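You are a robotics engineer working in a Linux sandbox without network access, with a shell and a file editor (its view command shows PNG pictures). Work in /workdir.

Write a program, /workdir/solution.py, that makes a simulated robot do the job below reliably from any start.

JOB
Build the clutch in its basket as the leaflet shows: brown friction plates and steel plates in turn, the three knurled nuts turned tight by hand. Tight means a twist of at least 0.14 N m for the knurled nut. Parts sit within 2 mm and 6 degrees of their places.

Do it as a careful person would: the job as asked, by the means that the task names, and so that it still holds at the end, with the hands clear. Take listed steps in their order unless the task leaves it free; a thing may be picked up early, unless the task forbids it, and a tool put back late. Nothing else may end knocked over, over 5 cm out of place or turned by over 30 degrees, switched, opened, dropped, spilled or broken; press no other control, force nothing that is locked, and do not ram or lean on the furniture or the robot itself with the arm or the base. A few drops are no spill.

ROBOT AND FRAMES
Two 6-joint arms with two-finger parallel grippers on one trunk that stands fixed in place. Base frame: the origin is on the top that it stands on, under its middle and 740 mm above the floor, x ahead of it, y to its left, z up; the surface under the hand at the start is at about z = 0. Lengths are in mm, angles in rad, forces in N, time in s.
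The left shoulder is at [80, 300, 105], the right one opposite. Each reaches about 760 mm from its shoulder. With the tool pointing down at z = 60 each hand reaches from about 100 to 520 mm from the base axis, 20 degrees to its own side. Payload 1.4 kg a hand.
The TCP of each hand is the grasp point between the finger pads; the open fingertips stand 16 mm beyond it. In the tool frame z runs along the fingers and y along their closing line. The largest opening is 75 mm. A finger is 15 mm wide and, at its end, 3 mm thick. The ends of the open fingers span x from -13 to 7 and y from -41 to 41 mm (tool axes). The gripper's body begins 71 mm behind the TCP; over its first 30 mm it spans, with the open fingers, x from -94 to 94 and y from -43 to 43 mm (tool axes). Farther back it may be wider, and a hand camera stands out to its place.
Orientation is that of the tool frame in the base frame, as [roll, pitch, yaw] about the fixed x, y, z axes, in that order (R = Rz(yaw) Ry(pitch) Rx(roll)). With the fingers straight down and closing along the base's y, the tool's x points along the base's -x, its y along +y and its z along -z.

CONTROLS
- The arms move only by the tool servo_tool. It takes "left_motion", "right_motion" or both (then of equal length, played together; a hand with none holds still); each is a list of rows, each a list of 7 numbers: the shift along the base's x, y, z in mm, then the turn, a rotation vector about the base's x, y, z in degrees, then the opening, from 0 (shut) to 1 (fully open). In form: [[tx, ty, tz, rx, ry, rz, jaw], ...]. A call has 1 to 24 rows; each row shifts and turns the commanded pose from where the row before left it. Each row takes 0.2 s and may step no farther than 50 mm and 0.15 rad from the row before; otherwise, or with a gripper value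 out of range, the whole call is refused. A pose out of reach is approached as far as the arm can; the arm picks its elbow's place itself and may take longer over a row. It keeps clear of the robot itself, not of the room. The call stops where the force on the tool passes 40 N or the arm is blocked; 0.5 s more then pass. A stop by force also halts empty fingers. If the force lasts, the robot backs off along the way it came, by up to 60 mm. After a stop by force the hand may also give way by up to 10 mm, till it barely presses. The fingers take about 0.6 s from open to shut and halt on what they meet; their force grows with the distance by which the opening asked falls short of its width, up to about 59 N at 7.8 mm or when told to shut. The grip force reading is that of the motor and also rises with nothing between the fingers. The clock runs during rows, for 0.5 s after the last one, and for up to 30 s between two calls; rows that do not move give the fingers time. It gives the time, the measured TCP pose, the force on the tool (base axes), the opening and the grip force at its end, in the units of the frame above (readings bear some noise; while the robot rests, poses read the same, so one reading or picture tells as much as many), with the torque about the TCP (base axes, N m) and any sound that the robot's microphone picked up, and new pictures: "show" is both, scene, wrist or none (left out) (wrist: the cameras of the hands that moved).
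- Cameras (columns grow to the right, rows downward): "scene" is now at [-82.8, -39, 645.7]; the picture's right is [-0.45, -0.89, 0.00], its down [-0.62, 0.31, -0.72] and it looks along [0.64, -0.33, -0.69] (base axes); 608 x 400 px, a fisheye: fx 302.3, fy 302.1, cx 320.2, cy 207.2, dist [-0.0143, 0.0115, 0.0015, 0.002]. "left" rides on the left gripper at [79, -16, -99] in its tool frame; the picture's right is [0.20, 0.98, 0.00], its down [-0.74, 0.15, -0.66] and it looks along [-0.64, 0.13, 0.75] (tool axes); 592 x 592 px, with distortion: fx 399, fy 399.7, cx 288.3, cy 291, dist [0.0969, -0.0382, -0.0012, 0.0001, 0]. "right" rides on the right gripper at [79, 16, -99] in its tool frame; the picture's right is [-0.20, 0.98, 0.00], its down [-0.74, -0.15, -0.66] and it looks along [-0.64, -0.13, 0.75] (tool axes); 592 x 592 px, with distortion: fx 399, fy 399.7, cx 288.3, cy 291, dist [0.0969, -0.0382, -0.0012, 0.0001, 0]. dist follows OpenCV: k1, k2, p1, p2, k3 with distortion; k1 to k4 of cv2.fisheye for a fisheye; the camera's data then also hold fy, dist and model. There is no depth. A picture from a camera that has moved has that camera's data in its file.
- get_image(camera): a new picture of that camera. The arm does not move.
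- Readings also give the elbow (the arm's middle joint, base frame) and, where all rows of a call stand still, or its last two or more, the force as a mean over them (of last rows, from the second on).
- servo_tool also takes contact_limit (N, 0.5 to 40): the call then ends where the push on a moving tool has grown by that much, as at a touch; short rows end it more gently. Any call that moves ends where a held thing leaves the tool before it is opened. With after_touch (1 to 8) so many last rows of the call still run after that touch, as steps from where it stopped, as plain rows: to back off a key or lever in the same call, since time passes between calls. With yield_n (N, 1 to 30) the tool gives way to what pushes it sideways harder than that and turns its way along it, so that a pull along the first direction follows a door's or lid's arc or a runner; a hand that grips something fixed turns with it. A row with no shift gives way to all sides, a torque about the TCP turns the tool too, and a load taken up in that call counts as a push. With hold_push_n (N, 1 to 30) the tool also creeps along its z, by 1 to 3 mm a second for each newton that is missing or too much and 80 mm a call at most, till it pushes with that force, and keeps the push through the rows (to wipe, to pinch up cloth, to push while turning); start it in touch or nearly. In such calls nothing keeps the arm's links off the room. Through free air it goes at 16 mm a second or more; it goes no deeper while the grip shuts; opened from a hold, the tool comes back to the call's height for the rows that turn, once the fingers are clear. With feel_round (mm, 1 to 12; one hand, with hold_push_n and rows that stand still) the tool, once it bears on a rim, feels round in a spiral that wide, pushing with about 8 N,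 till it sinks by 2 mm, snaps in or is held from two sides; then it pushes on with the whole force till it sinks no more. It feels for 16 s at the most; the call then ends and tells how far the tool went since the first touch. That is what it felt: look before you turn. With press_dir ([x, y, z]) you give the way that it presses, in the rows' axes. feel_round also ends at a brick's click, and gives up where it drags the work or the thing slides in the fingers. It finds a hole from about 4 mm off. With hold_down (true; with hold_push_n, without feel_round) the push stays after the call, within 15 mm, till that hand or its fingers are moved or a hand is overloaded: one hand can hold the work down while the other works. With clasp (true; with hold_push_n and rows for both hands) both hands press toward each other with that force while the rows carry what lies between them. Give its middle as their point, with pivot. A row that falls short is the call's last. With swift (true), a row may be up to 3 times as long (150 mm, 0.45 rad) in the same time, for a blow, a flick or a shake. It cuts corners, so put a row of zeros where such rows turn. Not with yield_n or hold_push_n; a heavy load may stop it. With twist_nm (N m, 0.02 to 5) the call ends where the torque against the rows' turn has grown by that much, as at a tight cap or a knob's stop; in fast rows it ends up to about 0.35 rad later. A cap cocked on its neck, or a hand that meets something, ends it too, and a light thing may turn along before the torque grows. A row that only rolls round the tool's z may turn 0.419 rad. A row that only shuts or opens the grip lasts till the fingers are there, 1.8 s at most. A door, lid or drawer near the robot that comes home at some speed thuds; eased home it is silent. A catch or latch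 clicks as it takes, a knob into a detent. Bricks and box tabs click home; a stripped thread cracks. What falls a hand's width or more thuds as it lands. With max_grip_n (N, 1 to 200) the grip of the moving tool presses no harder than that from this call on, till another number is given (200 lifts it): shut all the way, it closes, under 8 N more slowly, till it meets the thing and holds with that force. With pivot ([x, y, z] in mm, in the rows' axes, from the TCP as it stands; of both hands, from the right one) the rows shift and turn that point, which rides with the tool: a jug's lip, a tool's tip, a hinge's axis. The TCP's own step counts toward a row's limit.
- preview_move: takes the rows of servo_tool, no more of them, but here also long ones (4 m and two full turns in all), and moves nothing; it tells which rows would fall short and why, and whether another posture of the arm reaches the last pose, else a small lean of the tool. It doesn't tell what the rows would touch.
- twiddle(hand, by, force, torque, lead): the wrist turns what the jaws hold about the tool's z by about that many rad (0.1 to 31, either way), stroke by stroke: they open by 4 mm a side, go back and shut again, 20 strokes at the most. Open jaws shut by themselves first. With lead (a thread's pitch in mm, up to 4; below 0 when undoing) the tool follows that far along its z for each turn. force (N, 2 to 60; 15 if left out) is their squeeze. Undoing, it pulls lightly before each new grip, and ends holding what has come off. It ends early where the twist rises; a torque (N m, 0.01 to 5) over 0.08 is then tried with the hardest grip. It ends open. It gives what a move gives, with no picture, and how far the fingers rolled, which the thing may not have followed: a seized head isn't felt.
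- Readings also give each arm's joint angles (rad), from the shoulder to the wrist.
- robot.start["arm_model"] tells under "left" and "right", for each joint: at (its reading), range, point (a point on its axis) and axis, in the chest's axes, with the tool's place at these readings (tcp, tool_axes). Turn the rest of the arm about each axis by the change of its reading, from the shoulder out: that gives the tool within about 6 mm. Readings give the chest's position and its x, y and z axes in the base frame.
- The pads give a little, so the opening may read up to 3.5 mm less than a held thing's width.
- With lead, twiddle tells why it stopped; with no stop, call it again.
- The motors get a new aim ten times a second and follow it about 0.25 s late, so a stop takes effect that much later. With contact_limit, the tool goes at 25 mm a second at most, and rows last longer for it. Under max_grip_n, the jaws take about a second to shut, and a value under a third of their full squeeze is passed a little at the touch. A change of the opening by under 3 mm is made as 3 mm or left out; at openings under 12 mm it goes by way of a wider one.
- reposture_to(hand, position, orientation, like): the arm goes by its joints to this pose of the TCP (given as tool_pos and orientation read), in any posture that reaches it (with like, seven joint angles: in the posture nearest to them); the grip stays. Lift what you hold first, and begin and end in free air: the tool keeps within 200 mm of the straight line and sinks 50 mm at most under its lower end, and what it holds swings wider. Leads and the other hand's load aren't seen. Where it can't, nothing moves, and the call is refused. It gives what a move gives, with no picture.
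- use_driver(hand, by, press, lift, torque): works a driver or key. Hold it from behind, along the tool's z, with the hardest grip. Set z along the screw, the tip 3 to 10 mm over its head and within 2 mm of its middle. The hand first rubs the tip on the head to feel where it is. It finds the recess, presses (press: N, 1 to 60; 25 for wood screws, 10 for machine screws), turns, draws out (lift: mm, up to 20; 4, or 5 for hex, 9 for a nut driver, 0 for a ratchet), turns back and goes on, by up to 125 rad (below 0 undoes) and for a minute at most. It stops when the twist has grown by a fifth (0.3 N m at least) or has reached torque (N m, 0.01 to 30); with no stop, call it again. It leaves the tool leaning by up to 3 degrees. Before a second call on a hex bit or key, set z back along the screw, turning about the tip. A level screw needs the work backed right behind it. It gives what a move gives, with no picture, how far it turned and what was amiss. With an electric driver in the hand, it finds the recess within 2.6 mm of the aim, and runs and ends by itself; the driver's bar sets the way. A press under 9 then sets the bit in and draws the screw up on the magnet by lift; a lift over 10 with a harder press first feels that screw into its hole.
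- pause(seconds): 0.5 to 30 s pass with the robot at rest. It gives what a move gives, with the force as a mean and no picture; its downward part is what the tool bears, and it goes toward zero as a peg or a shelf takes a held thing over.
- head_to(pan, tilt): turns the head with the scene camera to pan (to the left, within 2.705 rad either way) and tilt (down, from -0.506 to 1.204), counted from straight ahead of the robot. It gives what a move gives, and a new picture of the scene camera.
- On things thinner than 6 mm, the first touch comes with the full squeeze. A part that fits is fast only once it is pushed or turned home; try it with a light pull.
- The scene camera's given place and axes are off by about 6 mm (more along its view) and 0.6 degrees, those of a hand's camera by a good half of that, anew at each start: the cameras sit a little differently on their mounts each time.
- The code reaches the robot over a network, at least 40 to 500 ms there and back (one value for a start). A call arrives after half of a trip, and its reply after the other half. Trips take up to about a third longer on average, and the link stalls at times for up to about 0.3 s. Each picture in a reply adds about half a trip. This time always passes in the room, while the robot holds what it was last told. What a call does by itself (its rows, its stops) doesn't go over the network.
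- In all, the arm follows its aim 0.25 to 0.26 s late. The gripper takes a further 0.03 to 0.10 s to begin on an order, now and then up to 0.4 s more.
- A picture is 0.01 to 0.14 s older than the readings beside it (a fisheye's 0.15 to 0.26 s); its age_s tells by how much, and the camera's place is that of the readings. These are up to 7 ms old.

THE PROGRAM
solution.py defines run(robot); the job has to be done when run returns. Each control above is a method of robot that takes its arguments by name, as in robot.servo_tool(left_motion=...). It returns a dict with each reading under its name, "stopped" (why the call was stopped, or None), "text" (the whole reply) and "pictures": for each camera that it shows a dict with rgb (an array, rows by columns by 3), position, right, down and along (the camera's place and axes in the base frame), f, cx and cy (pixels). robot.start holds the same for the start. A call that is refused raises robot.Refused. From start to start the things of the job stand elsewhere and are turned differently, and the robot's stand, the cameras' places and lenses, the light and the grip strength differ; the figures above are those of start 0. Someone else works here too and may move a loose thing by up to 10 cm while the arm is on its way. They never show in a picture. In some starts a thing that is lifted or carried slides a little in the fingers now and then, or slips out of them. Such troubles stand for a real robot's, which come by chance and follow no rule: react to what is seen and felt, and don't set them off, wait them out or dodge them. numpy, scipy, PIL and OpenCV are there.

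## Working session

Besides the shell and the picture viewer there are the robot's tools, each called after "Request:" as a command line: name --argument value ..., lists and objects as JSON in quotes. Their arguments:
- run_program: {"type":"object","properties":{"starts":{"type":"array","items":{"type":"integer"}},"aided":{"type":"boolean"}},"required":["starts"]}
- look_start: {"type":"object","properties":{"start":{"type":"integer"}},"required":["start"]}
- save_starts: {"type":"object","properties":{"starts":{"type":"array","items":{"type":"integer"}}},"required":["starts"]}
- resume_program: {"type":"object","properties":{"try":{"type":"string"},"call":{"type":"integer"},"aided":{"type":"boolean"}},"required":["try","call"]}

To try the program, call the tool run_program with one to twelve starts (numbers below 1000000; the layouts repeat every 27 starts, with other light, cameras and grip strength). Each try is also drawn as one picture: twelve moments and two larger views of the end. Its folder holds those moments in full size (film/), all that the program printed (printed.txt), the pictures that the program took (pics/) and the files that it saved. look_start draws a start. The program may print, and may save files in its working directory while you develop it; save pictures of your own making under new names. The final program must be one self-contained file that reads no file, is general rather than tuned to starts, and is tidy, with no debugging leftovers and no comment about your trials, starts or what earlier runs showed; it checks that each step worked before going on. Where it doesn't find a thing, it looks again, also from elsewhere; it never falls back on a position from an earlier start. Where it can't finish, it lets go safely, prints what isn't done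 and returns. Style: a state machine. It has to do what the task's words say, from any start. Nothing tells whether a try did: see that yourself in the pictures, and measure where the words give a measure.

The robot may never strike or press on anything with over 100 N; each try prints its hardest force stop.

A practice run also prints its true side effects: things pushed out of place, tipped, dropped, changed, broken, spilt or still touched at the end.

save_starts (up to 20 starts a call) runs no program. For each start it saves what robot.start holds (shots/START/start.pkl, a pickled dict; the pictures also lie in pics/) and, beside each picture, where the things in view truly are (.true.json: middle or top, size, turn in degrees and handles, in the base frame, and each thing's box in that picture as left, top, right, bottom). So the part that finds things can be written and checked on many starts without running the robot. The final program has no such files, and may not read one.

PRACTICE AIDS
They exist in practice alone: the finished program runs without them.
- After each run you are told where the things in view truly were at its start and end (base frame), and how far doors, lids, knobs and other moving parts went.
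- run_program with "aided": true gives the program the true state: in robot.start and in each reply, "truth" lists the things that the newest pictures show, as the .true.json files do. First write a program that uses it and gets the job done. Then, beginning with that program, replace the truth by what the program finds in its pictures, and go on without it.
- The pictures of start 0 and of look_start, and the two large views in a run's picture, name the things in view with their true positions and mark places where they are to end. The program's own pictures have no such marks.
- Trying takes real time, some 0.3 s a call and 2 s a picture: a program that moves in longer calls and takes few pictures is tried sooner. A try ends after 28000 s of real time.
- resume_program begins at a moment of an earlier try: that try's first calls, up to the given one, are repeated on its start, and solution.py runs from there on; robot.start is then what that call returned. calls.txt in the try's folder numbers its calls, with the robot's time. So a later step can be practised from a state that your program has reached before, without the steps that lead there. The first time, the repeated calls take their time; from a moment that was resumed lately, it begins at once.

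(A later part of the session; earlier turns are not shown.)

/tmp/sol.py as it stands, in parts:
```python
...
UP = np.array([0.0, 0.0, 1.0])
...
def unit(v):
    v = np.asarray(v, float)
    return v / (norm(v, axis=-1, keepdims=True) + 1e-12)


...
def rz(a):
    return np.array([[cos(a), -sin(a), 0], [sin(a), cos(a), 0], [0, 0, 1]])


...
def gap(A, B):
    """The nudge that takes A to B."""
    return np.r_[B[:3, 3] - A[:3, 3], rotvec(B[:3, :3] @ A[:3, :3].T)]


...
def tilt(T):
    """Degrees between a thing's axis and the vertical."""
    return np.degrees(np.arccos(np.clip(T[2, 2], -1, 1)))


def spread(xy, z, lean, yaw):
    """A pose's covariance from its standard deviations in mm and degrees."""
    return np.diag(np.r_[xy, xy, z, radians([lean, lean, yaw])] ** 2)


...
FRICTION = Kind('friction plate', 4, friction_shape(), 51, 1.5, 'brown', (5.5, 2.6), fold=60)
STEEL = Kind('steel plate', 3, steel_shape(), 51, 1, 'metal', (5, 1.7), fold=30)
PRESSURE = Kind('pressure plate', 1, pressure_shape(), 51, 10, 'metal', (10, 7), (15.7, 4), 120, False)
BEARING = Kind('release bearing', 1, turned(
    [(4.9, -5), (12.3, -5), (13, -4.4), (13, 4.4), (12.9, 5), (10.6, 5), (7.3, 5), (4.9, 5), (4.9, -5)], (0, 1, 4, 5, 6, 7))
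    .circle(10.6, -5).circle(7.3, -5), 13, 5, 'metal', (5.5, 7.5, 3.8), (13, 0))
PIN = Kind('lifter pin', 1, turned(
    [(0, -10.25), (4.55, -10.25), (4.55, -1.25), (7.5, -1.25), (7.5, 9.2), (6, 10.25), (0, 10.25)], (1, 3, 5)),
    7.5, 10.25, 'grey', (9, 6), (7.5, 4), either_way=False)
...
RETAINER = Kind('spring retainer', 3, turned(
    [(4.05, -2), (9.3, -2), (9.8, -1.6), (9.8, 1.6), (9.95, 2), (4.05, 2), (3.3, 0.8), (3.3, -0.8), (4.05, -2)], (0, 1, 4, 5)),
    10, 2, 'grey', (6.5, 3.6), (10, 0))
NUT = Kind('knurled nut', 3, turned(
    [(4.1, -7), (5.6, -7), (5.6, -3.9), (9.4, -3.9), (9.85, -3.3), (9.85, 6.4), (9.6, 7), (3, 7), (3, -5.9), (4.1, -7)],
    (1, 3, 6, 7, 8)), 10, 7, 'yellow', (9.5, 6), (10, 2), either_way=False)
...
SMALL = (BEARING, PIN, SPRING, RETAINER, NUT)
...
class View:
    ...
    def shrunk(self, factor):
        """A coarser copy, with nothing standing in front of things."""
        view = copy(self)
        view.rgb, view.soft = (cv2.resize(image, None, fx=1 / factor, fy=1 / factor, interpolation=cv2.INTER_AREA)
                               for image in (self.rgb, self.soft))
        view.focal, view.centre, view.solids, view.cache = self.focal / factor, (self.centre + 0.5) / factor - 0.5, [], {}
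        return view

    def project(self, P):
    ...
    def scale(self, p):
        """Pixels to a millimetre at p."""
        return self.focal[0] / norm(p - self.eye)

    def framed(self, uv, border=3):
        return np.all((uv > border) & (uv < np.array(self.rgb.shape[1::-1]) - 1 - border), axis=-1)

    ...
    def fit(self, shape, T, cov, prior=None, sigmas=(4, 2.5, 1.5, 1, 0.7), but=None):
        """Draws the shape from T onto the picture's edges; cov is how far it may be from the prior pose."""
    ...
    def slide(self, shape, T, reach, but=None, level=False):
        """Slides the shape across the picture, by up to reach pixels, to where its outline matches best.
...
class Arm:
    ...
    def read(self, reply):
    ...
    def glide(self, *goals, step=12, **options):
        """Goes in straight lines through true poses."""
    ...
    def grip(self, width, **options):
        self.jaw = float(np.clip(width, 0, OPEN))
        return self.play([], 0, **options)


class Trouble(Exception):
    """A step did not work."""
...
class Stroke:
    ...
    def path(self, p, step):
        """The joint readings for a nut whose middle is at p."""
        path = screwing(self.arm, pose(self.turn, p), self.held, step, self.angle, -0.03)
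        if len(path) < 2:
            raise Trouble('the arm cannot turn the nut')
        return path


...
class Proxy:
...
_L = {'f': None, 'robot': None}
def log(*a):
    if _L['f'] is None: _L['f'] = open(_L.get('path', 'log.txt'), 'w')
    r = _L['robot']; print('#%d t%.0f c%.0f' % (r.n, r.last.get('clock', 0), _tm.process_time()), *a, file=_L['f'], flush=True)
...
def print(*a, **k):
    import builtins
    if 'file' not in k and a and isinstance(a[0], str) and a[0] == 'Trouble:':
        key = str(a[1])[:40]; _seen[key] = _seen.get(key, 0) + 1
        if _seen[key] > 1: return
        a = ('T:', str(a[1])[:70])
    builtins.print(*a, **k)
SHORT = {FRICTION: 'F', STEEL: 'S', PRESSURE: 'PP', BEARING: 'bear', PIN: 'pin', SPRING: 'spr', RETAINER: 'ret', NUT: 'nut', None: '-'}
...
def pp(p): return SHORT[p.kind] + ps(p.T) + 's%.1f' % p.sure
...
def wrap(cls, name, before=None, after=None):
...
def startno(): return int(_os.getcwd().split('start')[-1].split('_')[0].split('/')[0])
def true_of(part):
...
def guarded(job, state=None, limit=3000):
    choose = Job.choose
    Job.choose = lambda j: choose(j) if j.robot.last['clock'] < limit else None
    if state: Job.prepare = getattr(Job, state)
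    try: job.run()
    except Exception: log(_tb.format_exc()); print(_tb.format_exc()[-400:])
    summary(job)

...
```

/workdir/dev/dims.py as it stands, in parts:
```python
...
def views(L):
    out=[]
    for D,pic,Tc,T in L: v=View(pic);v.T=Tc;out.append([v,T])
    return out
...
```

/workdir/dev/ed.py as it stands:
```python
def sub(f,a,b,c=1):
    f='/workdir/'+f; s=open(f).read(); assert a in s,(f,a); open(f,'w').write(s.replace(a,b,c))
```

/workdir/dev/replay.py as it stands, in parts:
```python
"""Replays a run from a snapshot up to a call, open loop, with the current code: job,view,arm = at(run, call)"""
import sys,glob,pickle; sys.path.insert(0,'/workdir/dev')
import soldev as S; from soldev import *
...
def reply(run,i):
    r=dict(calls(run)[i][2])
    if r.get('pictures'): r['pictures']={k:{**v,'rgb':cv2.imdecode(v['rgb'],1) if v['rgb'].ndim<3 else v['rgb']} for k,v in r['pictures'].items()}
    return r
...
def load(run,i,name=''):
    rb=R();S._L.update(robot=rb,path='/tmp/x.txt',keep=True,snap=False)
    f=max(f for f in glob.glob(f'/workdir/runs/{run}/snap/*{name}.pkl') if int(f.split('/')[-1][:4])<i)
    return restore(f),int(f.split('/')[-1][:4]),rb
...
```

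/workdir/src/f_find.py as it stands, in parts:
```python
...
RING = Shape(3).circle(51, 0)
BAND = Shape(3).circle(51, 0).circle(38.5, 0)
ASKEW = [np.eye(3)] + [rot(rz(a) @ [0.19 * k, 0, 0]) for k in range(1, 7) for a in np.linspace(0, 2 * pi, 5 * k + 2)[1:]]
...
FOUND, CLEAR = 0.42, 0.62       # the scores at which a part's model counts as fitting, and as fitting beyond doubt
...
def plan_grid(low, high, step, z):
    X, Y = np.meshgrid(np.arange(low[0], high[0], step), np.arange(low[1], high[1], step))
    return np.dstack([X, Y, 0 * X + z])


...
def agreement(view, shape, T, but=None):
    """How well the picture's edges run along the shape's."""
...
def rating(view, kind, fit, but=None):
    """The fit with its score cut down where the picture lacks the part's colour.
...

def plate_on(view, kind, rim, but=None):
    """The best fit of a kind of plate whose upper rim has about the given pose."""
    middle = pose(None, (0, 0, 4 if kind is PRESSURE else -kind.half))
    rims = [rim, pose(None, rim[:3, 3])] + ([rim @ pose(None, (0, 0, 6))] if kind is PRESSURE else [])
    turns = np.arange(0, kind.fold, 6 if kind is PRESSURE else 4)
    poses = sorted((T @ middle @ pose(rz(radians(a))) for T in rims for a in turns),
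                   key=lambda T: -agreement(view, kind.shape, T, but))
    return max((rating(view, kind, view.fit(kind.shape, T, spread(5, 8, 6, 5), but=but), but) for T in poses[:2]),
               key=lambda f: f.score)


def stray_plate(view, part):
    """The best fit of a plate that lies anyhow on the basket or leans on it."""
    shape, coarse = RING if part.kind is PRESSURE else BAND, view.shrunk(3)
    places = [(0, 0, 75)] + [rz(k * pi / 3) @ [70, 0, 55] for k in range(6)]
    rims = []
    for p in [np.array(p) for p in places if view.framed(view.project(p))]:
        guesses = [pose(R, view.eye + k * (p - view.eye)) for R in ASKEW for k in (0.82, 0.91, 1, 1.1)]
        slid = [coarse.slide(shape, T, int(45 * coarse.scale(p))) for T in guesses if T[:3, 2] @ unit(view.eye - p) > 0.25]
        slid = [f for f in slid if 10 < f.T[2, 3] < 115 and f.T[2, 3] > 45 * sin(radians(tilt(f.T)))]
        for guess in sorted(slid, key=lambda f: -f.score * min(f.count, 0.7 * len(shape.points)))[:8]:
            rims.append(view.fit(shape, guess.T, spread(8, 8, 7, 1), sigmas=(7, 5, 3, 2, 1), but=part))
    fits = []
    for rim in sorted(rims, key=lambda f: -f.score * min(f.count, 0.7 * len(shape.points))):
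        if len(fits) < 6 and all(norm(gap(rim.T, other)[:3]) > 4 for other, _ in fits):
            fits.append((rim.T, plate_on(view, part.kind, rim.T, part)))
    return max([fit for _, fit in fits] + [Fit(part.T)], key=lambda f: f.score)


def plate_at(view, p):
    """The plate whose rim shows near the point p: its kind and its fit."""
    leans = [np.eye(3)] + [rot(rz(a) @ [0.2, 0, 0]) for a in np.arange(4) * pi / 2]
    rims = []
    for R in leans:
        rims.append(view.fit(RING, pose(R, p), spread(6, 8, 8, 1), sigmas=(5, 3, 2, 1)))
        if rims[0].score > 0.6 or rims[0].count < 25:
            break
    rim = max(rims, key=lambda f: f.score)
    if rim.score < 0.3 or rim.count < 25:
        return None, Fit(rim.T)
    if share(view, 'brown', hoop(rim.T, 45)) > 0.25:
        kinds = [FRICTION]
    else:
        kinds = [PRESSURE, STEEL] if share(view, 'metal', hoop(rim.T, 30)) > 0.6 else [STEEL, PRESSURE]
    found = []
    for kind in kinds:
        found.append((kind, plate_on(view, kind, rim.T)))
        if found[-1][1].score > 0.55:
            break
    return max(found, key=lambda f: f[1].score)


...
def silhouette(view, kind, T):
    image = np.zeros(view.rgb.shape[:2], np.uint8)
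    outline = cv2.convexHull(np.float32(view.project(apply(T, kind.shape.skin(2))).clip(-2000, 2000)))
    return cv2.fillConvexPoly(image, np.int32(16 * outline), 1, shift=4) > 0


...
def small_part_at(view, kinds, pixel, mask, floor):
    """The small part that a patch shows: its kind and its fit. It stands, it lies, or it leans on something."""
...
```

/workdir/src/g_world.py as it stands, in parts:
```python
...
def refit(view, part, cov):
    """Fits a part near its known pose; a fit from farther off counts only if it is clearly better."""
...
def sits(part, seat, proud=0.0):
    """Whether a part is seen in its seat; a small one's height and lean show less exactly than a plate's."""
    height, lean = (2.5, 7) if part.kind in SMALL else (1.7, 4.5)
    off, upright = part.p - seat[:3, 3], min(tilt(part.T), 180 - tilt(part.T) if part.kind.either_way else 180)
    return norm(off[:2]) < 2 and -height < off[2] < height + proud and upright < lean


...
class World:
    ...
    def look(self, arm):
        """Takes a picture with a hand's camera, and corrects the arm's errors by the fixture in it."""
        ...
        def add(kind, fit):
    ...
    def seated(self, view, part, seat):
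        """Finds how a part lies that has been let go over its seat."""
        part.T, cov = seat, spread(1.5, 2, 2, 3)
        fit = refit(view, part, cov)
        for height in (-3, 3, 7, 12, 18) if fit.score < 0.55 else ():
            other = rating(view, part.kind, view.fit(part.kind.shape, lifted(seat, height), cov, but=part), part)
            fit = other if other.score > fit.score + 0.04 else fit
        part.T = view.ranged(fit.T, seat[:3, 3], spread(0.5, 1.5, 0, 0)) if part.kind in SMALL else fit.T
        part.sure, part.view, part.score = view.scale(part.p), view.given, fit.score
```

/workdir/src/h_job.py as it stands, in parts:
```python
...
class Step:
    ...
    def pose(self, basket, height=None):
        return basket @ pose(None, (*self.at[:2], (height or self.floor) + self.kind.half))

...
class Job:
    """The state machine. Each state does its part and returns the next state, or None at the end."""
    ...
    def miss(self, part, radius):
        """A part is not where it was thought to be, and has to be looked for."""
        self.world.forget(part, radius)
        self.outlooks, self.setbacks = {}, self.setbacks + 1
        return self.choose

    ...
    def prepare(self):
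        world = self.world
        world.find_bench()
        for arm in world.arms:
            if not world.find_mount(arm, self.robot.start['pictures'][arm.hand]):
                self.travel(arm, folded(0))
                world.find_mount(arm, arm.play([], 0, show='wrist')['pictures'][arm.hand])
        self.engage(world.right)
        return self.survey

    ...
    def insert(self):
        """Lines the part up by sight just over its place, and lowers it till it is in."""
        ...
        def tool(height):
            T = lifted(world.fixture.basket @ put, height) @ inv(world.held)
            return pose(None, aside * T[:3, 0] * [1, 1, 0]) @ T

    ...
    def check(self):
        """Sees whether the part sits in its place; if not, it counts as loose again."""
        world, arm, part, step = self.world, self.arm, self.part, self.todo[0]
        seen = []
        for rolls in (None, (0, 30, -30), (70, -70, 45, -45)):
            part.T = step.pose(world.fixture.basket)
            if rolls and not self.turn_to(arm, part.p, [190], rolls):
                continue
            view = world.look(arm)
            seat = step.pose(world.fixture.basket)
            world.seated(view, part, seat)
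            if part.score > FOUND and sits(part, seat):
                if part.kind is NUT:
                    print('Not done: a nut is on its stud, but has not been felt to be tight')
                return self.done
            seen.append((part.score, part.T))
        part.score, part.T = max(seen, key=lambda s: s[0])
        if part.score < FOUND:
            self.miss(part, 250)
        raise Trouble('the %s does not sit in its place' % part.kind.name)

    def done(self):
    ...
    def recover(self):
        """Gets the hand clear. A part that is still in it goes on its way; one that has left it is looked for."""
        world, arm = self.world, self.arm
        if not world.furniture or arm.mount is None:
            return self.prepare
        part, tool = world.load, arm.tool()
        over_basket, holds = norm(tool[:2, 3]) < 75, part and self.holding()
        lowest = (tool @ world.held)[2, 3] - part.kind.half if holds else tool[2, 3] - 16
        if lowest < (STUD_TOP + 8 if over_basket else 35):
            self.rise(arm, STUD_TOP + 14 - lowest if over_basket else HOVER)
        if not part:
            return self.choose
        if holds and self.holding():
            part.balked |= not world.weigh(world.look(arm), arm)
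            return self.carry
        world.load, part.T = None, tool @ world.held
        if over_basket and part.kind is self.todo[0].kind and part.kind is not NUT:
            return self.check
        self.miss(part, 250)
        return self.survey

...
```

```bash
cd /workdir; cat > /tmp/e4.py <<'E'
import sys,re; sys.path.insert(0,'/workdir/dev')
from ed import sub
s=open('/workdir/src/f_find.py').read()
a=s.index('def stray_plate'); b=s.index('def plate_at')
s=s[:a]+s[b:]
s+='''

def strays(view, kind, floor):
    """The likeliest poses of a part that has fallen onto the basket or leans on it."""
    def weight(fit):
        return -fit.score * min(fit.count, 0.7 * len(shape.points))

    if kind in SMALL:
        places = [p for p in plan_grid((-45, -45), (46, 46), 15, 66).reshape(-1, 3) if norm(p[:2]) < 50]
        fits = [small_part_at(view, [kind], view.project(p), silhouette(view, kind, pose(None, p)), floor)[1]
                for p in places if view.framed(view.project(p), 20)]
    else:
        shape, coarse, rims, fits = RING if kind is PRESSURE else BAND, view.shrunk(3), [], []
        for p in [75 * UP] + [rz(k * pi / 3) @ [70, 0, 55] for k in range(6)]:
            turns = [R for R in ASKEW if R[:, 2] @ unit(view.eye - p) > 0.25 and view.framed(view.project(p))]
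            slid = [coarse.slide(shape, pose(R, view.eye + k * (p - view.eye)), int(45 * coarse.scale(p)))
                    for R, k in product(turns, (0.82, 0.91, 1, 1.1))]
            slid = [f for f in slid if 45 * sin(radians(tilt(f.T))) < f.T[2, 3] < 115]
            rims += [view.fit(shape, f.T, spread(8, 8, 7, 1), sigmas=(7, 5, 3, 2, 1)) for f in sorted(slid, key=weight)[:8]]
        while rims and len(fits) < 6:
            rim = min(rims, key=weight)
            fits.append(plate_on(view, kind, rim.T))
            rims = [other for other in rims if norm(gap(rim.T, other.T)[:3]) > 4]
    return [fit.T for fit in sorted(fits, key=lambda f: -f.score)[:5] if fit.score > 0.25]
'''
open('/workdir/src/f_find.py','w').write(s)
sub('src/f_find.py',"def plate_on(view, kind, rim, but=None):","def plate_on(view, kind, rim):")
sub('src/f_find.py',"""key=lambda T: -agreement(view, kind.shape, T, but))
    return max((rating(view, kind, view.fit(kind.shape, T, spread(5, 8, 6, 5), but=but), but) for T in poses[:2]),
               key=lambda f: f.score)""","""key=lambda T: -agreement(view, kind.shape, T))
    return max((rating(view, kind, view.fit(kind.shape, T, spread(5, 8, 6, 5))) for T in poses[:2]), key=lambda f: f.score)""")
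sub('src/g_world.py',"""        part.sure, part.view, part.score = view.scale(part.p), view.given, fit.score""",
'''        part.sure, part.view, part.score = view.scale(part.p), view.given, fit.score * (part.p[2] > seat[2, 3] - 2.5)

    def locate(self, part, views, poses):
        """Finds a part that has missed its seat, where two pictures agree on it; tells whether they do."""
        def free(T):
            return all(norm(other.p - T[:3, 3]) > (3 if kind in SMALL else 0) + kind.half + other.kind.half - 2
                       for other in self.parts if other.built and (other.kind in SMALL) == (kind in SMALL))

        def support(T):
            part.T = T
            return sorted(refit(view, part, spread(0.7, 0.7, 1, 2)).score for view in views)[-2:][0]

        kind, floor = part.kind, self.floor(part)
        for view in views:
            view.solids = [s for s in view.solids if s[0] is not part]
        for view in [None] + views[::-1]:
            found = [(support(T), T) for T in (strays(view, kind, floor) if view else poses) if free(T)]
            part.score, part.T = max(found + [(0.0, pose())], key=lambda f: f[0])
            if part.score > FOUND + 0.05:
                return True
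        return False''')
sub('src/h_job.py',"""        seen = []
        for rolls in (None, (0, 30, -30), (70, -70, 45, -45)):""","""        views, poses = [], []
        for rolls in (None, (0, 30, -30), (70, -70, 45, -45)):""")
sub('src/h_job.py',"if part.score > FOUND and sits(part, seat):","if part.score > FOUND + 0.05 and sits(part, seat):")
sub('src/h_job.py',"""            seen.append((part.score, part.T))
        part.score, part.T = max(seen, key=lambda s: s[0])
        if part.score < FOUND:
            self.miss(part, 250)
        raise Trouble('the %s does not sit in its place' % part.kind.name)
""","""            views, poses = views + [view], poses + [part.T] * bool(part.score > FOUND)
        if not world.locate(part, views, poses):
            self.miss(part, 300)
        raise Trouble('the %s does not sit in its place' % part.kind.name)
""")
sub('src/h_job.py',"if over_basket and part.kind is self.todo[0].kind and part.kind is not NUT:","if norm(part.p[:2]) < 140 and part.kind is self.todo[0].kind and part.kind is not NUT:")
E
python /tmp/e4.py; cat > dev/m_drop.py <<'E'
def run(robot):
    robot = _L['robot'] = Proxy(robot); log('start', startno())
    rng = np.random.default_rng(startno()); insert = Job.insert; tested = set()
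    def dropping(job):
        n = len(job.todo); arm = job.arm
        if n in tested or rng.uniform() > (.45 if job.part.kind in (FRICTION, STEEL) else .8 if job.part.kind in (PRESSURE, BEARING, PIN) else .3):
            tested.add(n); return insert(job)
        tested.add(n); a = rng.uniform(0, 2 * pi); d = rng.choice([3, 6, 10, 18, 30, 45, 65]) * np.array([cos(a), sin(a), 0])
        try: arm.glide(pose(None, d) @ arm.tool())
        except Trouble: pass
        arm.grip(job.plan.grip.loose if job.plan.grip.squeeze else job.plan.grip.width + 14); log('DROP', SHORT[job.part.kind], d)
        raise Trouble('test release')
    dropping.__name__ = 'insert'; Job.insert = dropping
    wrap(World, 'locate', None, lambda r, c, w, p, v, ps_: log('   locate', r, '%.2f' % p.score, pp(p), true_of(p)))
    search = Job.search
    Job.search = lambda j: search(j) if j.rounds < 2 else None
    guarded(Job(robot), limit=2000)
E
./build.sh dev/m_drop.py; cat > /tmp/s1.py <<'E'
import sys,time; sys.path.insert(0,'/workdir/dev')
from replay import *
run='025_start198'
job,n,rb=load(run,161,'check');w=job.world;p=job.part;views=[];arm=w.right
for k in range(n+1,166):
    rb.last=reply(run,k);rb.n=k
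    if rb.last.get('pictures'): views.append(w.look(arm))
    else: arm.read(rb.last)
t=time.process_time();print(w.locate(p,views,[]),pp(p),p.score,'%.1fs'%(time.process_time()-t))
for kind in (STEEL,PRESSURE,RETAINER,PIN,BEARING):
    p.kind=kind;t=time.process_time();print(w.locate(p,views,[]),pp(p),p.score,'%.1fs'%(time.process_time()-t))
E
python /tmp/s1.py
```

```text
True F(6.2,-4.3,62.6 t5 y52)s1.7 0.6777138226365949 7.4s
False S(0.0,0.0,0.0 t0 y0)s1.7 0.0 15.0s
False PP(0.0,0.0,0.0 t0 y0)s1.7 0.0 17.6s
True ret(114.0,40.1,5.7 t35 y-179)s1.7 0.5848369333734704 6.8s
False pin(20.6,14.3,67.7 t180 y0)s1.7 0.333513896845834 53.4s
False bear(0.0,0.0,0.0 t0 y0)s1.7 0.0 53.9s
```

```bash
cd /workdir; cat > /tmp/e5.py <<'E'
import sys,re; sys.path.insert(0,'/workdir/dev')
from ed import sub
s=open('/workdir/src/g_world.py').read()
a=s.index('    def locate(')
s=s[:a]+'''    def locate(self, part, views, poses):
        """Finds a part that has missed its seat, where two pictures agree on it; tells whether they do."""
        def support(T):
            part.T = T
            return sorted(refit(view, part, spread(0.7, 0.7, 1, 2)).score for view in views)[-2:][0]

        floor, small = self.floor(part), part.kind in SMALL
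        others = [other.p for other in self.parts if other is not part and (other.kind in SMALL) == small]
        for view in views:
            view.solids = [s for s in view.solids if s[0] is not part]
        for view in views[::-1] + [None]:
            part.score, part.T = max([(support(T), T) for T in poses] + [(0.0, pose())], key=lambda option: option[0])
            if part.score > FOUND + 0.05 or not view:
                return part.score > FOUND + 0.05
            poses = [T for T in strays(view, part.kind, floor) if all(norm(p - T[:3, 3]) > (12 if small else 3) for p in others)]
'''
open('/workdir/src/g_world.py','w').write(s)
E
python /tmp/e5.py; ./build.sh dev/m_drop.py; python /tmp/s1.py; python dev/dry.py 13 | tail -1; rm -rf keep/src_026; cp -r src keep/src_026
```

```text
True F(6.2,-4.3,62.6 t5 y52)s1.7 0.6777138226365949 7.4s
False S(0.0,0.0,0.0 t0 y0)s1.7 0.0 15.0s
False PP(0.0,0.0,0.0 t0 y0)s1.7 0.0 17.8s
False ret(20.5,23.8,59.5 t0 y0)s1.7 0.27927571340186175 18.0s
False pin(20.6,14.3,67.7 t180 y0)s1.7 0.333513896845834 59.4s
False bear(0.0,0.0,0.0 t0 y0)s1.7 0.0 60.9s
13 todo 0 calls 599 pics 143 clock 1032 cpu 20
```

Request:
run_program --starts '[297,298,299,300,302,303,305,307,310,313]' --aided true

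```text
start 297: the program ran to its end; ended at 857 s after 427 calls; force stops 0; side effects: none; picture: runs/026_start297/film.png
truly, at the start (base frame, mm): friction plate middle [75.0, -126.0, 2.0], turned -98.0 degrees; steel clutch plate middle [180.0, -505.0, 13.0], turned -86.0 degrees; friction plate middle [180.0, -365.0, 14.0], turned -96.0 degrees; steel clutch plate middle [320.0, -35.0, 13.0], turned -78.0 degrees; friction plate middle [180.0, 105.0, 14.0], turned -102.0 degrees; steel clutch plate middle [320.0, -365.0, 13.0], turned -70.0 degrees; friction plate middle [323.0, 103.0, 14.0], turned -104.0 degrees; pressure plate middle [338.0, -468.0, 20.0], turned -152.0 degrees; release bearing middle [401.0, -183.0, 5.0], turned -53.0 degrees; clutch spring middle [406.0, -136.0, 14.0], turned 3.0 degrees; spring retainer middle [425.0, 15.0, 22.0], turned -90.0 degrees; clutch spring middle [119.0, 15.0, 14.0], turned 69.0 degrees; spring retainer middle [425.0, -35.0, 22.0], turned -90.0 degrees; clutch spring middle [458.0, -202.0, 14.0], turned -147.0 degrees; knurled nut middle [459.0, -260.0, 7.0], turned 174.0 degrees; knurled nut middle [382.0, -263.0, 7.0], turned -65.0 degrees
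truly, at the end (base frame, mm): friction plate middle [290.0, -200.0, 48.0], turned -150.0 degrees; friction plate middle [289.0, -199.0, 53.0], turned -30.0 degrees; friction plate middle [289.0, -200.0, 43.0], turned 150.0 degrees; pressure plate middle [289.0, -199.0, 65.0], turned -90.0 degrees; release bearing middle [289.0, -199.0, 75.0], turned -112.0 degrees; lifter pin middle [288.0, -199.0, 81.0], turned 175.0 degrees; clutch spring middle [276.0, -176.0, 75.0], turned 64.0 degrees; spring retainer middle [277.0, -177.0, 91.0], turned 108.0 degrees; clutch spring middle [316.0, -199.0, 75.0], turned -18.0 degrees; spring retainer middle [316.0, -200.0, 91.0], turned 134.0 degrees; clutch spring middle [275.0, -223.0, 75.0], turned -157.0 degrees; spring retainer middle [256.0, -229.0, 63.0], turned 29.0 degrees; knurled nut middle [459.0, -260.0, 7.0], turned 174.0 degrees; knurled nut middle [382.0, -263.0, 7.0], turned -65.0 degrees; knurled nut middle [526.0, -416.0, 7.0], turned 151.0 degrees; clutch basket middle [290.0, -200.0, 55.0], turned -90.0 degrees
T: test release
T: the friction plate does not sit in its place
T: the steel plate does not sit in its place
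T: the pressure plate does not sit in its place
T: the spring retainer does not sit in its place
Not done: 1 x spring retainer, 3 x knurled nut
calls 427 cpu 213 MB 177 todo 4 troubles [9, 2, 2, 1, 1]

start 298: the program ran to its end; ended at 1664 s after 915 calls; force stops 0; side effects: none; picture: runs/026_start298/film.png
truly, at the start (base frame, mm): friction plate middle [180.0, 65.0, 14.0], turned -90.0 degrees; steel clutch plate middle [180.0, -405.0, 13.0], turned -86.0 degrees; friction plate middle [180.0, -265.0, 14.0], turned -96.0 degrees; steel clutch plate middle [320.0, 65.0, 13.0], turned -78.0 degrees; friction plate middle [180.0, 205.0, 14.0], turned -102.0 degrees; steel clutch plate middle [320.0, -265.0, 13.0], turned -70.0 degrees; friction plate middle [320.0, 205.0, 14.0], turned -108.0 degrees; pressure plate middle [320.0, -481.0, 17.0], turned -155.0 degrees; release bearing middle [329.0, -207.0, 13.0], turned 99.0 degrees; clutch spring middle [408.0, -48.0, 14.0], turned -3.0 degrees; clutch spring middle [541.0, 278.0, 14.0], turned -103.0 degrees; clutch spring middle [180.0, 321.0, 14.0], turned 114.0 degrees; knurled nut middle [433.0, -170.0, 7.0], turned 153.0 degrees; knurled nut middle [432.0, -287.0, 19.0], turned 164.0 degrees; knurled nut middle [481.0, -345.0, 7.0], turned 142.0 degrees; clutch basket middle [290.0, -100.0, 55.0], turned -90.0 degrees
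truly, at the end (base frame, mm): friction plate middle [289.0, -100.0, 38.0], turned -91.0 degrees; friction plate middle [289.0, -100.0, 43.0], turned -91.0 degrees; steel clutch plate middle [289.0, -100.0, 45.0], turned -91.0 degrees; friction plate middle [290.0, -100.0, 48.0], turned -152.0 degrees; friction plate middle [290.0, -100.0, 53.0], turned 28.0 degrees; pressure plate middle [291.0, -99.0, 65.0], turned 148.0 degrees; release bearing middle [291.0, -99.0, 75.0], turned -174.0 degrees; lifter pin middle [291.0, -100.0, 81.0], turned -28.0 degrees; clutch spring middle [316.0, -100.0, 75.0], turned -6.0 degrees; spring retainer middle [277.0, -122.0, 91.0], turned -121.0 degrees; clutch spring middle [277.0, -122.0, 75.0], turned 179.0 degrees; spring retainer middle [277.0, -77.0, 91.0], turned 103.0 degrees; clutch spring middle [277.0, -76.0, 75.0], turned -110.0 degrees; spring retainer middle [316.0, -100.0, 91.0], turned -24.0 degrees; knurled nut middle [277.0, -77.0, 100.0], turned -179.0 degrees; knurled nut middle [316.0, -101.0, 100.0], turned -39.0 degrees
T: test release
T: the friction plate does not sit in its place
T: the pressure plate does not sit in its place
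T: the release bearing does not sit in its place
T: the release bearing does not go into its place
T: the lifter pin does not sit in its place
T: the lifter pin does not go into its place
T: the spring retainer does not sit in its place
T: the nut has not taken its thread
calls 915 cpu 278 MB 172 todo 0 troubles [8, 1, 1, 1, 2, 1, 1, 1, 1]

start 299: the program ran to its end; ended at 893 s after 346 calls; force stops 0; side effects: none; picture: runs/026_start299/film.png
truly, at the start (base frame, mm): friction plate middle [180.0, 65.0, 14.0], turned -90.0 degrees; steel clutch plate middle [180.0, -405.0, 13.0], turned -86.0 degrees; friction plate middle [180.0, -265.0, 14.0], turned -96.0 degrees; steel clutch plate middle [320.0, 65.0, 13.0], turned -78.0 degrees; friction plate middle [180.0, 205.0, 14.0], turned -102.0 degrees; steel clutch plate middle [320.0, -265.0, 13.0], turned -70.0 degrees; friction plate middle [320.0, 205.0, 14.0], turned -108.0 degrees; pressure plate middle [221.0, -426.0, 22.0], turned -41.0 degrees; release bearing middle [449.0, -45.0, 5.0], turned -148.0 degrees; clutch spring middle [543.0, 208.0, 14.0], turned 87.0 degrees; clutch spring middle [498.0, 218.0, 14.0], turned 88.0 degrees; clutch spring middle [422.0, -110.0, 14.0], turned 30.0 degrees; knurled nut middle [463.0, -142.0, 7.0], turned 54.0 degrees; knurled nut middle [487.0, -267.0, 7.0], turned -6.0 degrees; knurled nut middle [464.0, -398.0, 7.0], turned -44.0 degrees; clutch basket middle [290.0, -100.0, 55.0], turned -90.0 degrees
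truly, at the end (base frame, mm): steel clutch plate middle [180.0, -405.0, 13.0], turned -86.0 degrees; friction plate middle [289.0, -101.0, 60.0], turned -151.0 degrees; steel clutch plate middle [290.0, -100.0, 45.0], turned -120.0 degrees; friction plate middle [295.0, -48.0, 62.0], turned -81.0 degrees; pressure plate middle [221.0, -426.0, 22.0], turned -41.0 degrees; release bearing middle [449.0, -45.0, 5.0], turned -148.0 degrees; lifter pin middle [330.0, -514.0, 10.0], turned 63.0 degrees; clutch spring middle [543.0, 208.0, 14.0], turned 87.0 degrees; clutch spring middle [498.0, 218.0, 14.0], turned 88.0 degrees; clutch spring middle [422.0, -110.0, 14.0], turned 30.0 degrees; knurled nut middle [463.0, -142.0, 7.0], turned 54.0 degrees; knurled nut middle [487.0, -267.0, 7.0], turned -6.0 degrees; knurled nut middle [464.0, -398.0, 7.0], turned -44.0 degrees; clutch basket middle [290.0, -100.0, 55.0], turned -90.0 degrees
T: test release
T: the friction plate does not sit in its place
Not done: 2 x friction plate, 1 x steel plate, 1 x pressure plate, 1 x release bearing, 1 x lifter pin, 3 x spring, 3 x spring retainer, 3 x knurled nut
calls 346 cpu 265 MB 172 todo 15 troubles [2, 5]

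start 300: the program ran to its end; ended at 877 s after 337 calls; force stops 0; side effects: none; picture: runs/026_start300/film.png
truly, at the start (base frame, mm): friction plate middle [180.0, 65.0, 14.0], turned -90.0 degrees; steel clutch plate middle [180.0, -405.0, 13.0], turned -86.0 degrees; friction plate middle [180.0, -265.0, 14.0], turned -96.0 degrees; steel clutch plate middle [320.0, 65.0, 13.0], turned -78.0 degrees; friction plate middle [180.0, 205.0, 14.0], turned -102.0 degrees; steel clutch plate middle [320.0, -265.0, 13.0], turned -70.0 degrees; friction plate middle [320.0, 205.0, 14.0], turned -108.0 degrees; pressure plate middle [301.0, -378.0, 20.0], turned -54.0 degrees; release bearing middle [466.0, -149.0, 5.0], turned 154.0 degrees; clutch spring middle [503.0, 226.0, 14.0], turned -27.0 degrees; spring retainer middle [425.0, 115.0, 22.0], turned -90.0 degrees; clutch spring middle [414.0, 324.0, 14.0], turned 131.0 degrees; clutch spring middle [573.0, 189.0, 14.0], turned 81.0 degrees; knurled nut middle [476.0, -201.0, 7.0], turned -66.0 degrees; knurled nut middle [409.0, -281.0, 19.0], turned 35.0 degrees; clutch basket middle [290.0, -100.0, 55.0], turned -90.0 degrees
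truly, at the end (base frame, mm): friction plate middle [290.0, -99.0, 38.0], turned -90.0 degrees; steel clutch plate middle [291.0, -100.0, 51.0], turned -90.0 degrees; friction plate middle [290.0, -100.0, 43.0], turned 150.0 degrees; friction plate middle [290.0, -99.0, 48.0], turned -150.0 degrees; friction plate middle [291.0, -100.0, 53.0], turned -90.0 degrees; pressure plate middle [258.0, 49.0, 10.0], turned -38.0 degrees; release bearing middle [466.0, -149.0, 5.0], turned 154.0 degrees; clutch spring middle [503.0, 226.0, 14.0], turned -27.0 degrees; spring retainer middle [425.0, 115.0, 22.0], turned -90.0 degrees; clutch spring middle [414.0, 324.0, 14.0], turned 131.0 degrees; spring retainer middle [425.0, 65.0, 22.0], turned -90.0 degrees; clutch spring middle [573.0, 189.0, 14.0], turned 81.0 degrees; spring retainer middle [425.0, 15.0, 22.0], turned -90.0 degrees; knurled nut middle [476.0, -201.0, 7.0], turned -66.0 degrees; knurled nut middle [342.0, -202.0, 7.0], turned -82.0 degrees; knurled nut middle [409.0, -281.0, 19.0], turned 35.0 degrees
T: test release
T: the friction plate does not sit in its place
T: the friction plate is not in the fingers as it should be
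T: the pressure plate does not sit in its place
Not done: 1 x pressure plate, 1 x release bearing, 1 x lifter pin, 3 x spring, 3 x spring retainer, 3 x knurled nut
calls 337 cpu 261 MB 173 todo 12 troubles [2, 1, 1, 1]

start 302: the program ran to its end; ended at 1238 s after 506 calls; force stops 0; side effects: none; picture: runs/026_start302/film.png
truly, at the start (base frame, mm): friction plate middle [233.0, -315.0, 2.0], turned -33.0 degrees; steel clutch plate middle [554.0, -512.0, 14.0], turned -44.0 degrees; friction plate middle [456.0, -414.0, 14.0], turned -51.0 degrees; steel clutch plate middle [322.0, -81.0, 13.0], turned -33.0 degrees; friction plate middle [124.0, -81.0, 14.0], turned -57.0 degrees; steel clutch plate middle [555.0, -315.0, 13.0], turned -25.0 degrees; friction plate middle [223.0, 18.0, 14.0], turned -63.0 degrees; pressure plate middle [575.0, -462.0, 20.0], turned -43.0 degrees; clutch spring middle [493.0, -87.0, 14.0], turned -135.0 degrees; clutch spring middle [363.0, 105.0, 14.0], turned 47.0 degrees; clutch spring middle [397.0, 74.0, 14.0], turned 80.0 degrees; knurled nut middle [719.0, -243.0, 7.0], turned 133.0 degrees; clutch basket middle [417.0, -219.0, 55.0], turned -45.0 degrees; leaflet middle [625.0, 17.0, 133.0], turned -45.0 degrees
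truly, at the end (base frame, mm): friction plate middle [419.0, -221.0, 62.0], turned -106.0 degrees; steel clutch plate middle [554.0, -512.0, 14.0], turned -44.0 degrees; friction plate middle [418.0, -220.0, 43.0], turned -105.0 degrees; friction plate middle [406.0, -185.0, 65.0], turned -103.0 degrees; steel clutch plate middle [418.0, -220.0, 45.0], turned 75.0 degrees; friction plate middle [417.0, -220.0, 38.0], turned -105.0 degrees; pressure plate middle [575.0, -462.0, 20.0], turned -43.0 degrees; release bearing middle [612.0, -343.0, 5.0], turned 68.0 degrees; lifter pin middle [681.0, -503.0, 10.0], turned 153.0 degrees; clutch spring middle [493.0, -87.0, 14.0], turned -135.0 degrees; spring retainer middle [361.0, 28.0, 22.0], turned -45.0 degrees; clutch spring middle [363.0, 105.0, 14.0], turned 47.0 degrees; clutch spring middle [397.0, 74.0, 14.0], turned 80.0 degrees; knurled nut middle [719.0, -243.0, 7.0], turned 133.0 degrees; knurled nut middle [671.0, -328.0, 9.0], turned 133.0 degrees; clutch basket middle [417.0, -219.0, 55.0], turned -45.0 degrees
T: test release
T: the friction plate does not sit in its place
T: the friction plate does not go into its place
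T: the friction plate has slid in the fingers
Not done: 2 x friction plate, 1 x steel plate, 1 x pressure plate, 1 x release bearing, 1 x lifter pin, 3 x spring, 3 x spring retainer, 3 x knurled nut
calls 506 cpu 315 MB 156 todo 15 troubles [1, 6, 3, 1]

start 303: the program ran to its end; ended at 2058 s after 1228 calls; force stops 0; side effects: none; picture: runs/026_start303/film.png
truly, at the start (base frame, mm): friction plate middle [180.0, -135.0, 14.0], turned -90.0 degrees; steel clutch plate middle [180.0, -605.0, 13.0], turned -86.0 degrees; friction plate middle [180.0, -465.0, 14.0], turned -96.0 degrees; steel clutch plate middle [320.0, -135.0, 13.0], turned -78.0 degrees; friction plate middle [180.0, 5.0, 14.0], turned -102.0 degrees; steel clutch plate middle [320.0, -465.0, 13.0], turned -70.0 degrees; friction plate middle [320.0, 5.0, 14.0], turned -108.0 degrees; pressure plate middle [260.0, -676.0, 17.0], turned 139.0 degrees; release bearing middle [-12.0, -488.0, 5.0], turned 85.0 degrees; clutch spring middle [329.0, 145.0, 14.0], turned 123.0 degrees; clutch spring middle [96.0, 100.0, 14.0], turned 76.0 degrees; clutch spring middle [475.0, -298.0, 14.0], turned 148.0 degrees; spring retainer middle [425.0, -185.0, 22.0], turned -90.0 degrees; knurled nut middle [398.0, -282.0, 7.0], turned -22.0 degrees; knurled nut middle [482.0, -429.0, 7.0], turned 78.0 degrees; clutch basket middle [290.0, -300.0, 55.0], turned -90.0 degrees
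truly, at the end (base frame, mm): friction plate middle [291.0, -300.0, 67.0], turned 90.0 degrees; steel clutch plate middle [180.0, -605.0, 13.0], turned -86.0 degrees; friction plate middle [291.0, -300.0, 64.0], turned -30.0 degrees; steel clutch plate middle [320.0, -135.0, 13.0], turned -78.0 degrees; friction plate middle [261.0, -303.0, 64.0], turned -134.0 degrees; steel clutch plate middle [320.0, -465.0, 13.0], turned -70.0 degrees; pressure plate middle [260.0, -676.0, 17.0], turned 139.0 degrees; lifter pin middle [490.0, -618.0, 10.0], turned -103.0 degrees; clutch spring middle [329.0, 145.0, 14.0], turned 123.0 degrees; spring retainer middle [425.0, -85.0, 22.0], turned -90.0 degrees; clutch spring middle [96.0, 100.0, 14.0], turned 76.0 degrees; spring retainer middle [425.0, -135.0, 22.0], turned -90.0 degrees; clutch spring middle [475.0, -298.0, 14.0], turned 148.0 degrees; spring retainer middle [425.0, -185.0, 22.0], turned -90.0 degrees; knurled nut middle [398.0, -282.0, 7.0], turned -22.0 degrees; knurled nut middle [482.0, -429.0, 7.0], turned 78.0 degrees
T: test release
T: the friction plate does not sit in its place
T: the fingers missed the friction plate
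T: the friction plate does not go into its place
T: the friction plate has slid in the fingers
T: the right arm did not get through: stopped in row 3 (right hand): the 
T: the friction plate is not in the fingers as it should be
T: the fingers did not get round the friction plate
Not done: 4 x friction plate, 3 x steel plate, 1 x pressure plate, 1 x release bearing, 1 x lifter pin, 3 x spring, 3 x spring retainer, 3 x knurled nut
calls 1228 cpu 294 MB 160 todo 19 troubles [1, 7, 1, 27, 5, 1, 1, 1]

start 305: the program ran to its end; ended at 610 s after 308 calls; force stops 0; side effects: none; picture: runs/026_start305/film.png
truly, at the start (base frame, mm): friction plate middle [180.0, 65.0, 14.0], turned -90.0 degrees; friction plate middle [180.0, -265.0, 14.0], turned -96.0 degrees; steel clutch plate middle [320.0, 65.0, 13.0], turned -78.0 degrees; friction plate middle [180.0, 205.0, 14.0], turned -102.0 degrees; steel clutch plate middle [320.0, -265.0, 13.0], turned -70.0 degrees; friction plate middle [327.0, 206.0, 14.0], turned -108.0 degrees; pressure plate middle [298.0, -346.0, 23.0], turned 103.0 degrees; release bearing middle [481.0, -358.0, 5.0], turned -175.0 degrees; lifter pin middle [478.0, -289.0, 10.0], turned -90.0 degrees; clutch spring middle [435.0, 329.0, 14.0], turned -17.0 degrees; clutch spring middle [522.0, 162.0, 14.0], turned 134.0 degrees; clutch spring middle [433.0, -38.0, 14.0], turned -42.0 degrees; knurled nut middle [338.0, -246.0, 12.0], turned -132.0 degrees; knurled nut middle [393.0, -295.0, 9.0], turned -78.0 degrees; clutch basket middle [290.0, -100.0, 55.0], turned -90.0 degrees; leaflet middle [614.0, -120.0, 133.0], turned -89.0 degrees
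truly, at the end (base frame, mm): friction plate middle [290.0, -100.0, 53.0], turned -30.0 degrees; pressure plate middle [290.0, -101.0, 65.0], turned 150.0 degrees; release bearing middle [290.0, -100.0, 75.0], turned 59.0 degrees; lifter pin middle [276.0, -141.0, 69.0], turned 132.0 degrees; clutch spring middle [435.0, 329.0, 14.0], turned -17.0 degrees; spring retainer middle [425.0, 115.0, 22.0], turned -90.0 degrees; clutch spring middle [522.0, 162.0, 14.0], turned 134.0 degrees; clutch spring middle [433.0, -38.0, 14.0], turned -42.0 degrees; knurled nut middle [160.0, -48.0, 7.0], turned -112.0 degrees; knurled nut middle [393.0, -295.0, 9.0], turned -78.0 degrees; clutch basket middle [290.0, -100.0, 55.0], turned -90.0 degrees
T: the fingers did not get round the steel plate
T: test release
T: the friction plate does not sit in its place
T: the lifter pin does not sit in its place
T: there is no way to take the lifter pin
Not done: 1 x lifter pin, 3 x spring, 3 x spring retainer, 3 x knurled nut
calls 308 cpu 138 MB 172 todo 10 troubles [1, 5, 1, 1, 2]

start 307: the program ran to its end; ended at 800 s after 308 calls; force stops 0; side effects: none; picture: runs/026_start307/film.png
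truly, at the start (base frame, mm): friction plate middle [224.0, -288.0, 2.0], turned -67.0 degrees; steel clutch plate middle [490.0, -586.0, 1.0], turned -30.0 degrees; friction plate middle [456.0, -414.0, 14.0], turned -51.0 degrees; steel clutch plate middle [322.0, -81.0, 13.0], turned -33.0 degrees; friction plate middle [125.0, -81.0, 14.0], turned -54.0 degrees; steel clutch plate middle [555.0, -315.0, 13.0], turned -25.0 degrees; friction plate middle [223.0, 18.0, 14.0], turned -63.0 degrees; pressure plate middle [611.0, -364.0, 23.0], turned -15.0 degrees; release bearing middle [540.0, -459.0, 5.0], turned 12.0 degrees; clutch spring middle [369.0, 186.0, 14.0], turned -19.0 degrees; clutch spring middle [384.0, 95.0, 14.0], turned 138.0 degrees; clutch spring middle [495.0, -58.0, 14.0], turned -96.0 degrees; knurled nut middle [717.0, -270.0, 7.0], turned 130.0 degrees; clutch basket middle [417.0, -219.0, 55.0], turned -45.0 degrees; leaflet middle [630.0, 23.0, 133.0], turned -45.0 degrees
truly, at the end (base frame, mm): friction plate middle [408.0, -182.0, 63.0], turned 34.0 degrees; friction plate middle [417.0, -219.0, 43.0], turned 75.0 degrees; friction plate middle [417.0, -219.0, 48.0], turned 15.0 degrees; steel clutch plate middle [417.0, -219.0, 51.0], turned 74.0 degrees; friction plate middle [418.0, -219.0, 38.0], turned -105.0 degrees; pressure plate middle [332.0, -487.0, 10.0], turned -6.0 degrees; release bearing middle [540.0, -459.0, 5.0], turned 12.0 degrees; clutch spring middle [369.0, 186.0, 14.0], turned -19.0 degrees; clutch spring middle [384.0, 95.0, 14.0], turned 138.0 degrees; clutch spring middle [495.0, -58.0, 14.0], turned -96.0 degrees; knurled nut middle [537.0, -116.0, 7.0], turned 162.0 degrees; knurled nut middle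 [717.0, -270.0, 7.0], turned 130.0 degrees; clutch basket middle [417.0, -219.0, 55.0], turned -45.0 degrees
T: test release
T: the friction plate does not sit in its place
Not done: 1 x friction plate, 1 x pressure plate, 1 x release bearing, 1 x lifter pin, 3 x spring, 3 x spring retainer, 3 x knurled nut
calls 308 cpu 309 MB 170 todo 13 troubles [2, 2]

start 310: the program ran to its end; ended at 2020 s after 1179 calls; force stops 0; side effects: none; picture: runs/026_start310/film.png
truly, at the start (base frame, mm): friction plate middle [121.0, -113.0, 2.0], turned -120.0 degrees; steel clutch plate middle [180.0, -455.0, 13.0], turned -86.0 degrees; friction plate middle [180.0, -315.0, 14.0], turned -96.0 degrees; steel clutch plate middle [320.0, 15.0, 13.0], turned -78.0 degrees; friction plate middle [180.0, 155.0, 14.0], turned -102.0 degrees; steel clutch plate middle [320.0, -314.0, 13.0], turned -70.0 degrees; friction plate middle [320.0, 155.0, 14.0], turned -108.0 degrees; pressure plate middle [313.0, -414.0, 22.0], turned -80.0 degrees; release bearing middle [303.0, -556.0, 5.0], turned 106.0 degrees; lifter pin middle [412.0, -203.0, 10.0], turned -166.0 degrees; clutch spring middle [405.0, -144.0, 14.0], turned -64.0 degrees; clutch spring middle [452.0, -87.0, 14.0], turned -70.0 degrees; clutch spring middle [484.0, 124.0, 14.0], turned 139.0 degrees; knurled nut middle [468.0, -147.0, 7.0], turned -121.0 degrees; knurled nut middle [461.0, -298.0, 7.0], turned -177.0 degrees; knurled nut middle [465.0, -422.0, 7.0], turned 140.0 degrees
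truly, at the end (base frame, mm): friction plate middle [261.0, -199.0, 66.0], turned -28.0 degrees; steel clutch plate middle [290.0, -148.0, 60.0], turned 179.0 degrees; friction plate middle [290.0, -150.0, 48.0], turned 150.0 degrees; pressure plate middle [200.0, -599.0, 10.0], turned -157.0 degrees; release bearing middle [303.0, -556.0, 5.0], turned 106.0 degrees; clutch spring middle [405.0, -144.0, 14.0], turned -64.0 degrees; clutch spring middle [220.0, -40.0, 14.0], turned -69.0 degrees; clutch spring middle [484.0, 124.0, 14.0], turned 139.0 degrees; knurled nut middle [468.0, -147.0, 7.0], turned -121.0 degrees; knurled nut middle [461.0, -298.0, 7.0], turned -177.0 degrees; knurled nut middle [465.0, -422.0, 7.0], turned 140.0 degrees; clutch basket middle [290.0, -150.0, 55.0], turned -90.0 degrees
T: test release
T: the friction plate does not sit in its place
T: the friction plate is not in the fingers as it should be
T: the friction plate does not go into its place
T: the steel plate does not go into its place
T: the steel plate does not sit in its place
Not done: 1 x steel plate, 1 x friction plate, 1 x pressure plate, 1 x release bearing, 1 x lifter pin, 3 x spring, 3 x spring retainer, 3 x knurled nut
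calls 1179 cpu 369 MB 171 todo 14 troubles [1, 6, 2, 2, 23, 1]

start 313: the program ran to its end; ended at 738 s after 340 calls; force stops 0; side effects: none; picture: runs/026_start313/film.png
truly, at the start (base frame, mm): friction plate middle [250.0, -333.0, 2.0], turned -45.0 degrees; steel clutch plate middle [555.0, -513.0, 13.0], turned -41.0 degrees; friction plate middle [456.0, -414.0, 14.0], turned -51.0 degrees; steel clutch plate middle [320.0, -80.0, 13.0], turned -38.0 degrees; friction plate middle [124.0, -81.0, 14.0], turned -57.0 degrees; steel clutch plate middle [555.0, -315.0, 13.0], turned -25.0 degrees; friction plate middle [223.0, 18.0, 14.0], turned -63.0 degrees; pressure plate middle [626.0, -486.0, 23.0], turned 158.0 degrees; release bearing middle [497.0, -503.0, 13.0], turned -87.0 degrees; clutch spring middle [196.0, 154.0, 14.0], turned -132.0 degrees; spring retainer middle [361.0, 28.0, 22.0], turned -45.0 degrees; clutch spring middle [155.0, 126.0, 14.0], turned -115.0 degrees; clutch spring middle [477.0, -95.0, 14.0], turned -63.0 degrees; leaflet middle [623.0, 19.0, 133.0], turned -44.0 degrees
truly, at the end (base frame, mm): friction plate middle [417.0, -220.0, 53.0], turned 14.0 degrees; friction plate middle [418.0, -219.0, 43.0], turned -105.0 degrees; friction plate middle [417.0, -220.0, 48.0], turned -105.0 degrees; friction plate middle [416.0, -219.0, 38.0], turned -46.0 degrees; pressure plate middle [417.0, -220.0, 65.0], turned -166.0 degrees; release bearing middle [417.0, -219.0, 75.0], turned -83.0 degrees; lifter pin middle [437.0, -240.0, 71.0], turned -3.0 degrees; clutch spring middle [196.0, 154.0, 14.0], turned -132.0 degrees; spring retainer middle [361.0, 28.0, 22.0], turned -45.0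 degrees; clutch spring middle [155.0, 126.0, 14.0], turned -115.0 degrees; spring retainer middle [396.0, -7.0, 22.0], turned -45.0 degrees; clutch spring middle [477.0, -95.0, 14.0], turned -63.0 degrees; spring retainer middle [431.0, -42.0, 22.0], turned -45.0 degrees; knurled nut middle [518.0, -133.0, 7.0], turned -13.0 degrees; knurled nut middle [625.0, -168.0, 7.0], turned -175.0 degrees; knurled nut middle [658.0, -358.0, 7.0], turned 8.0 degrees
T: test release
T: the steel plate does not sit in its place
T: the friction plate does not sit in its place
T: the lifter pin does not sit in its place
T: there is no way to take the lifter pin
Not done: 1 x lifter pin, 3 x spring, 3 x spring retainer, 3 x knurled nut
calls 340 cpu 179 MB 172 todo 10 troubles [5, 1, 1, 1, 2]
```

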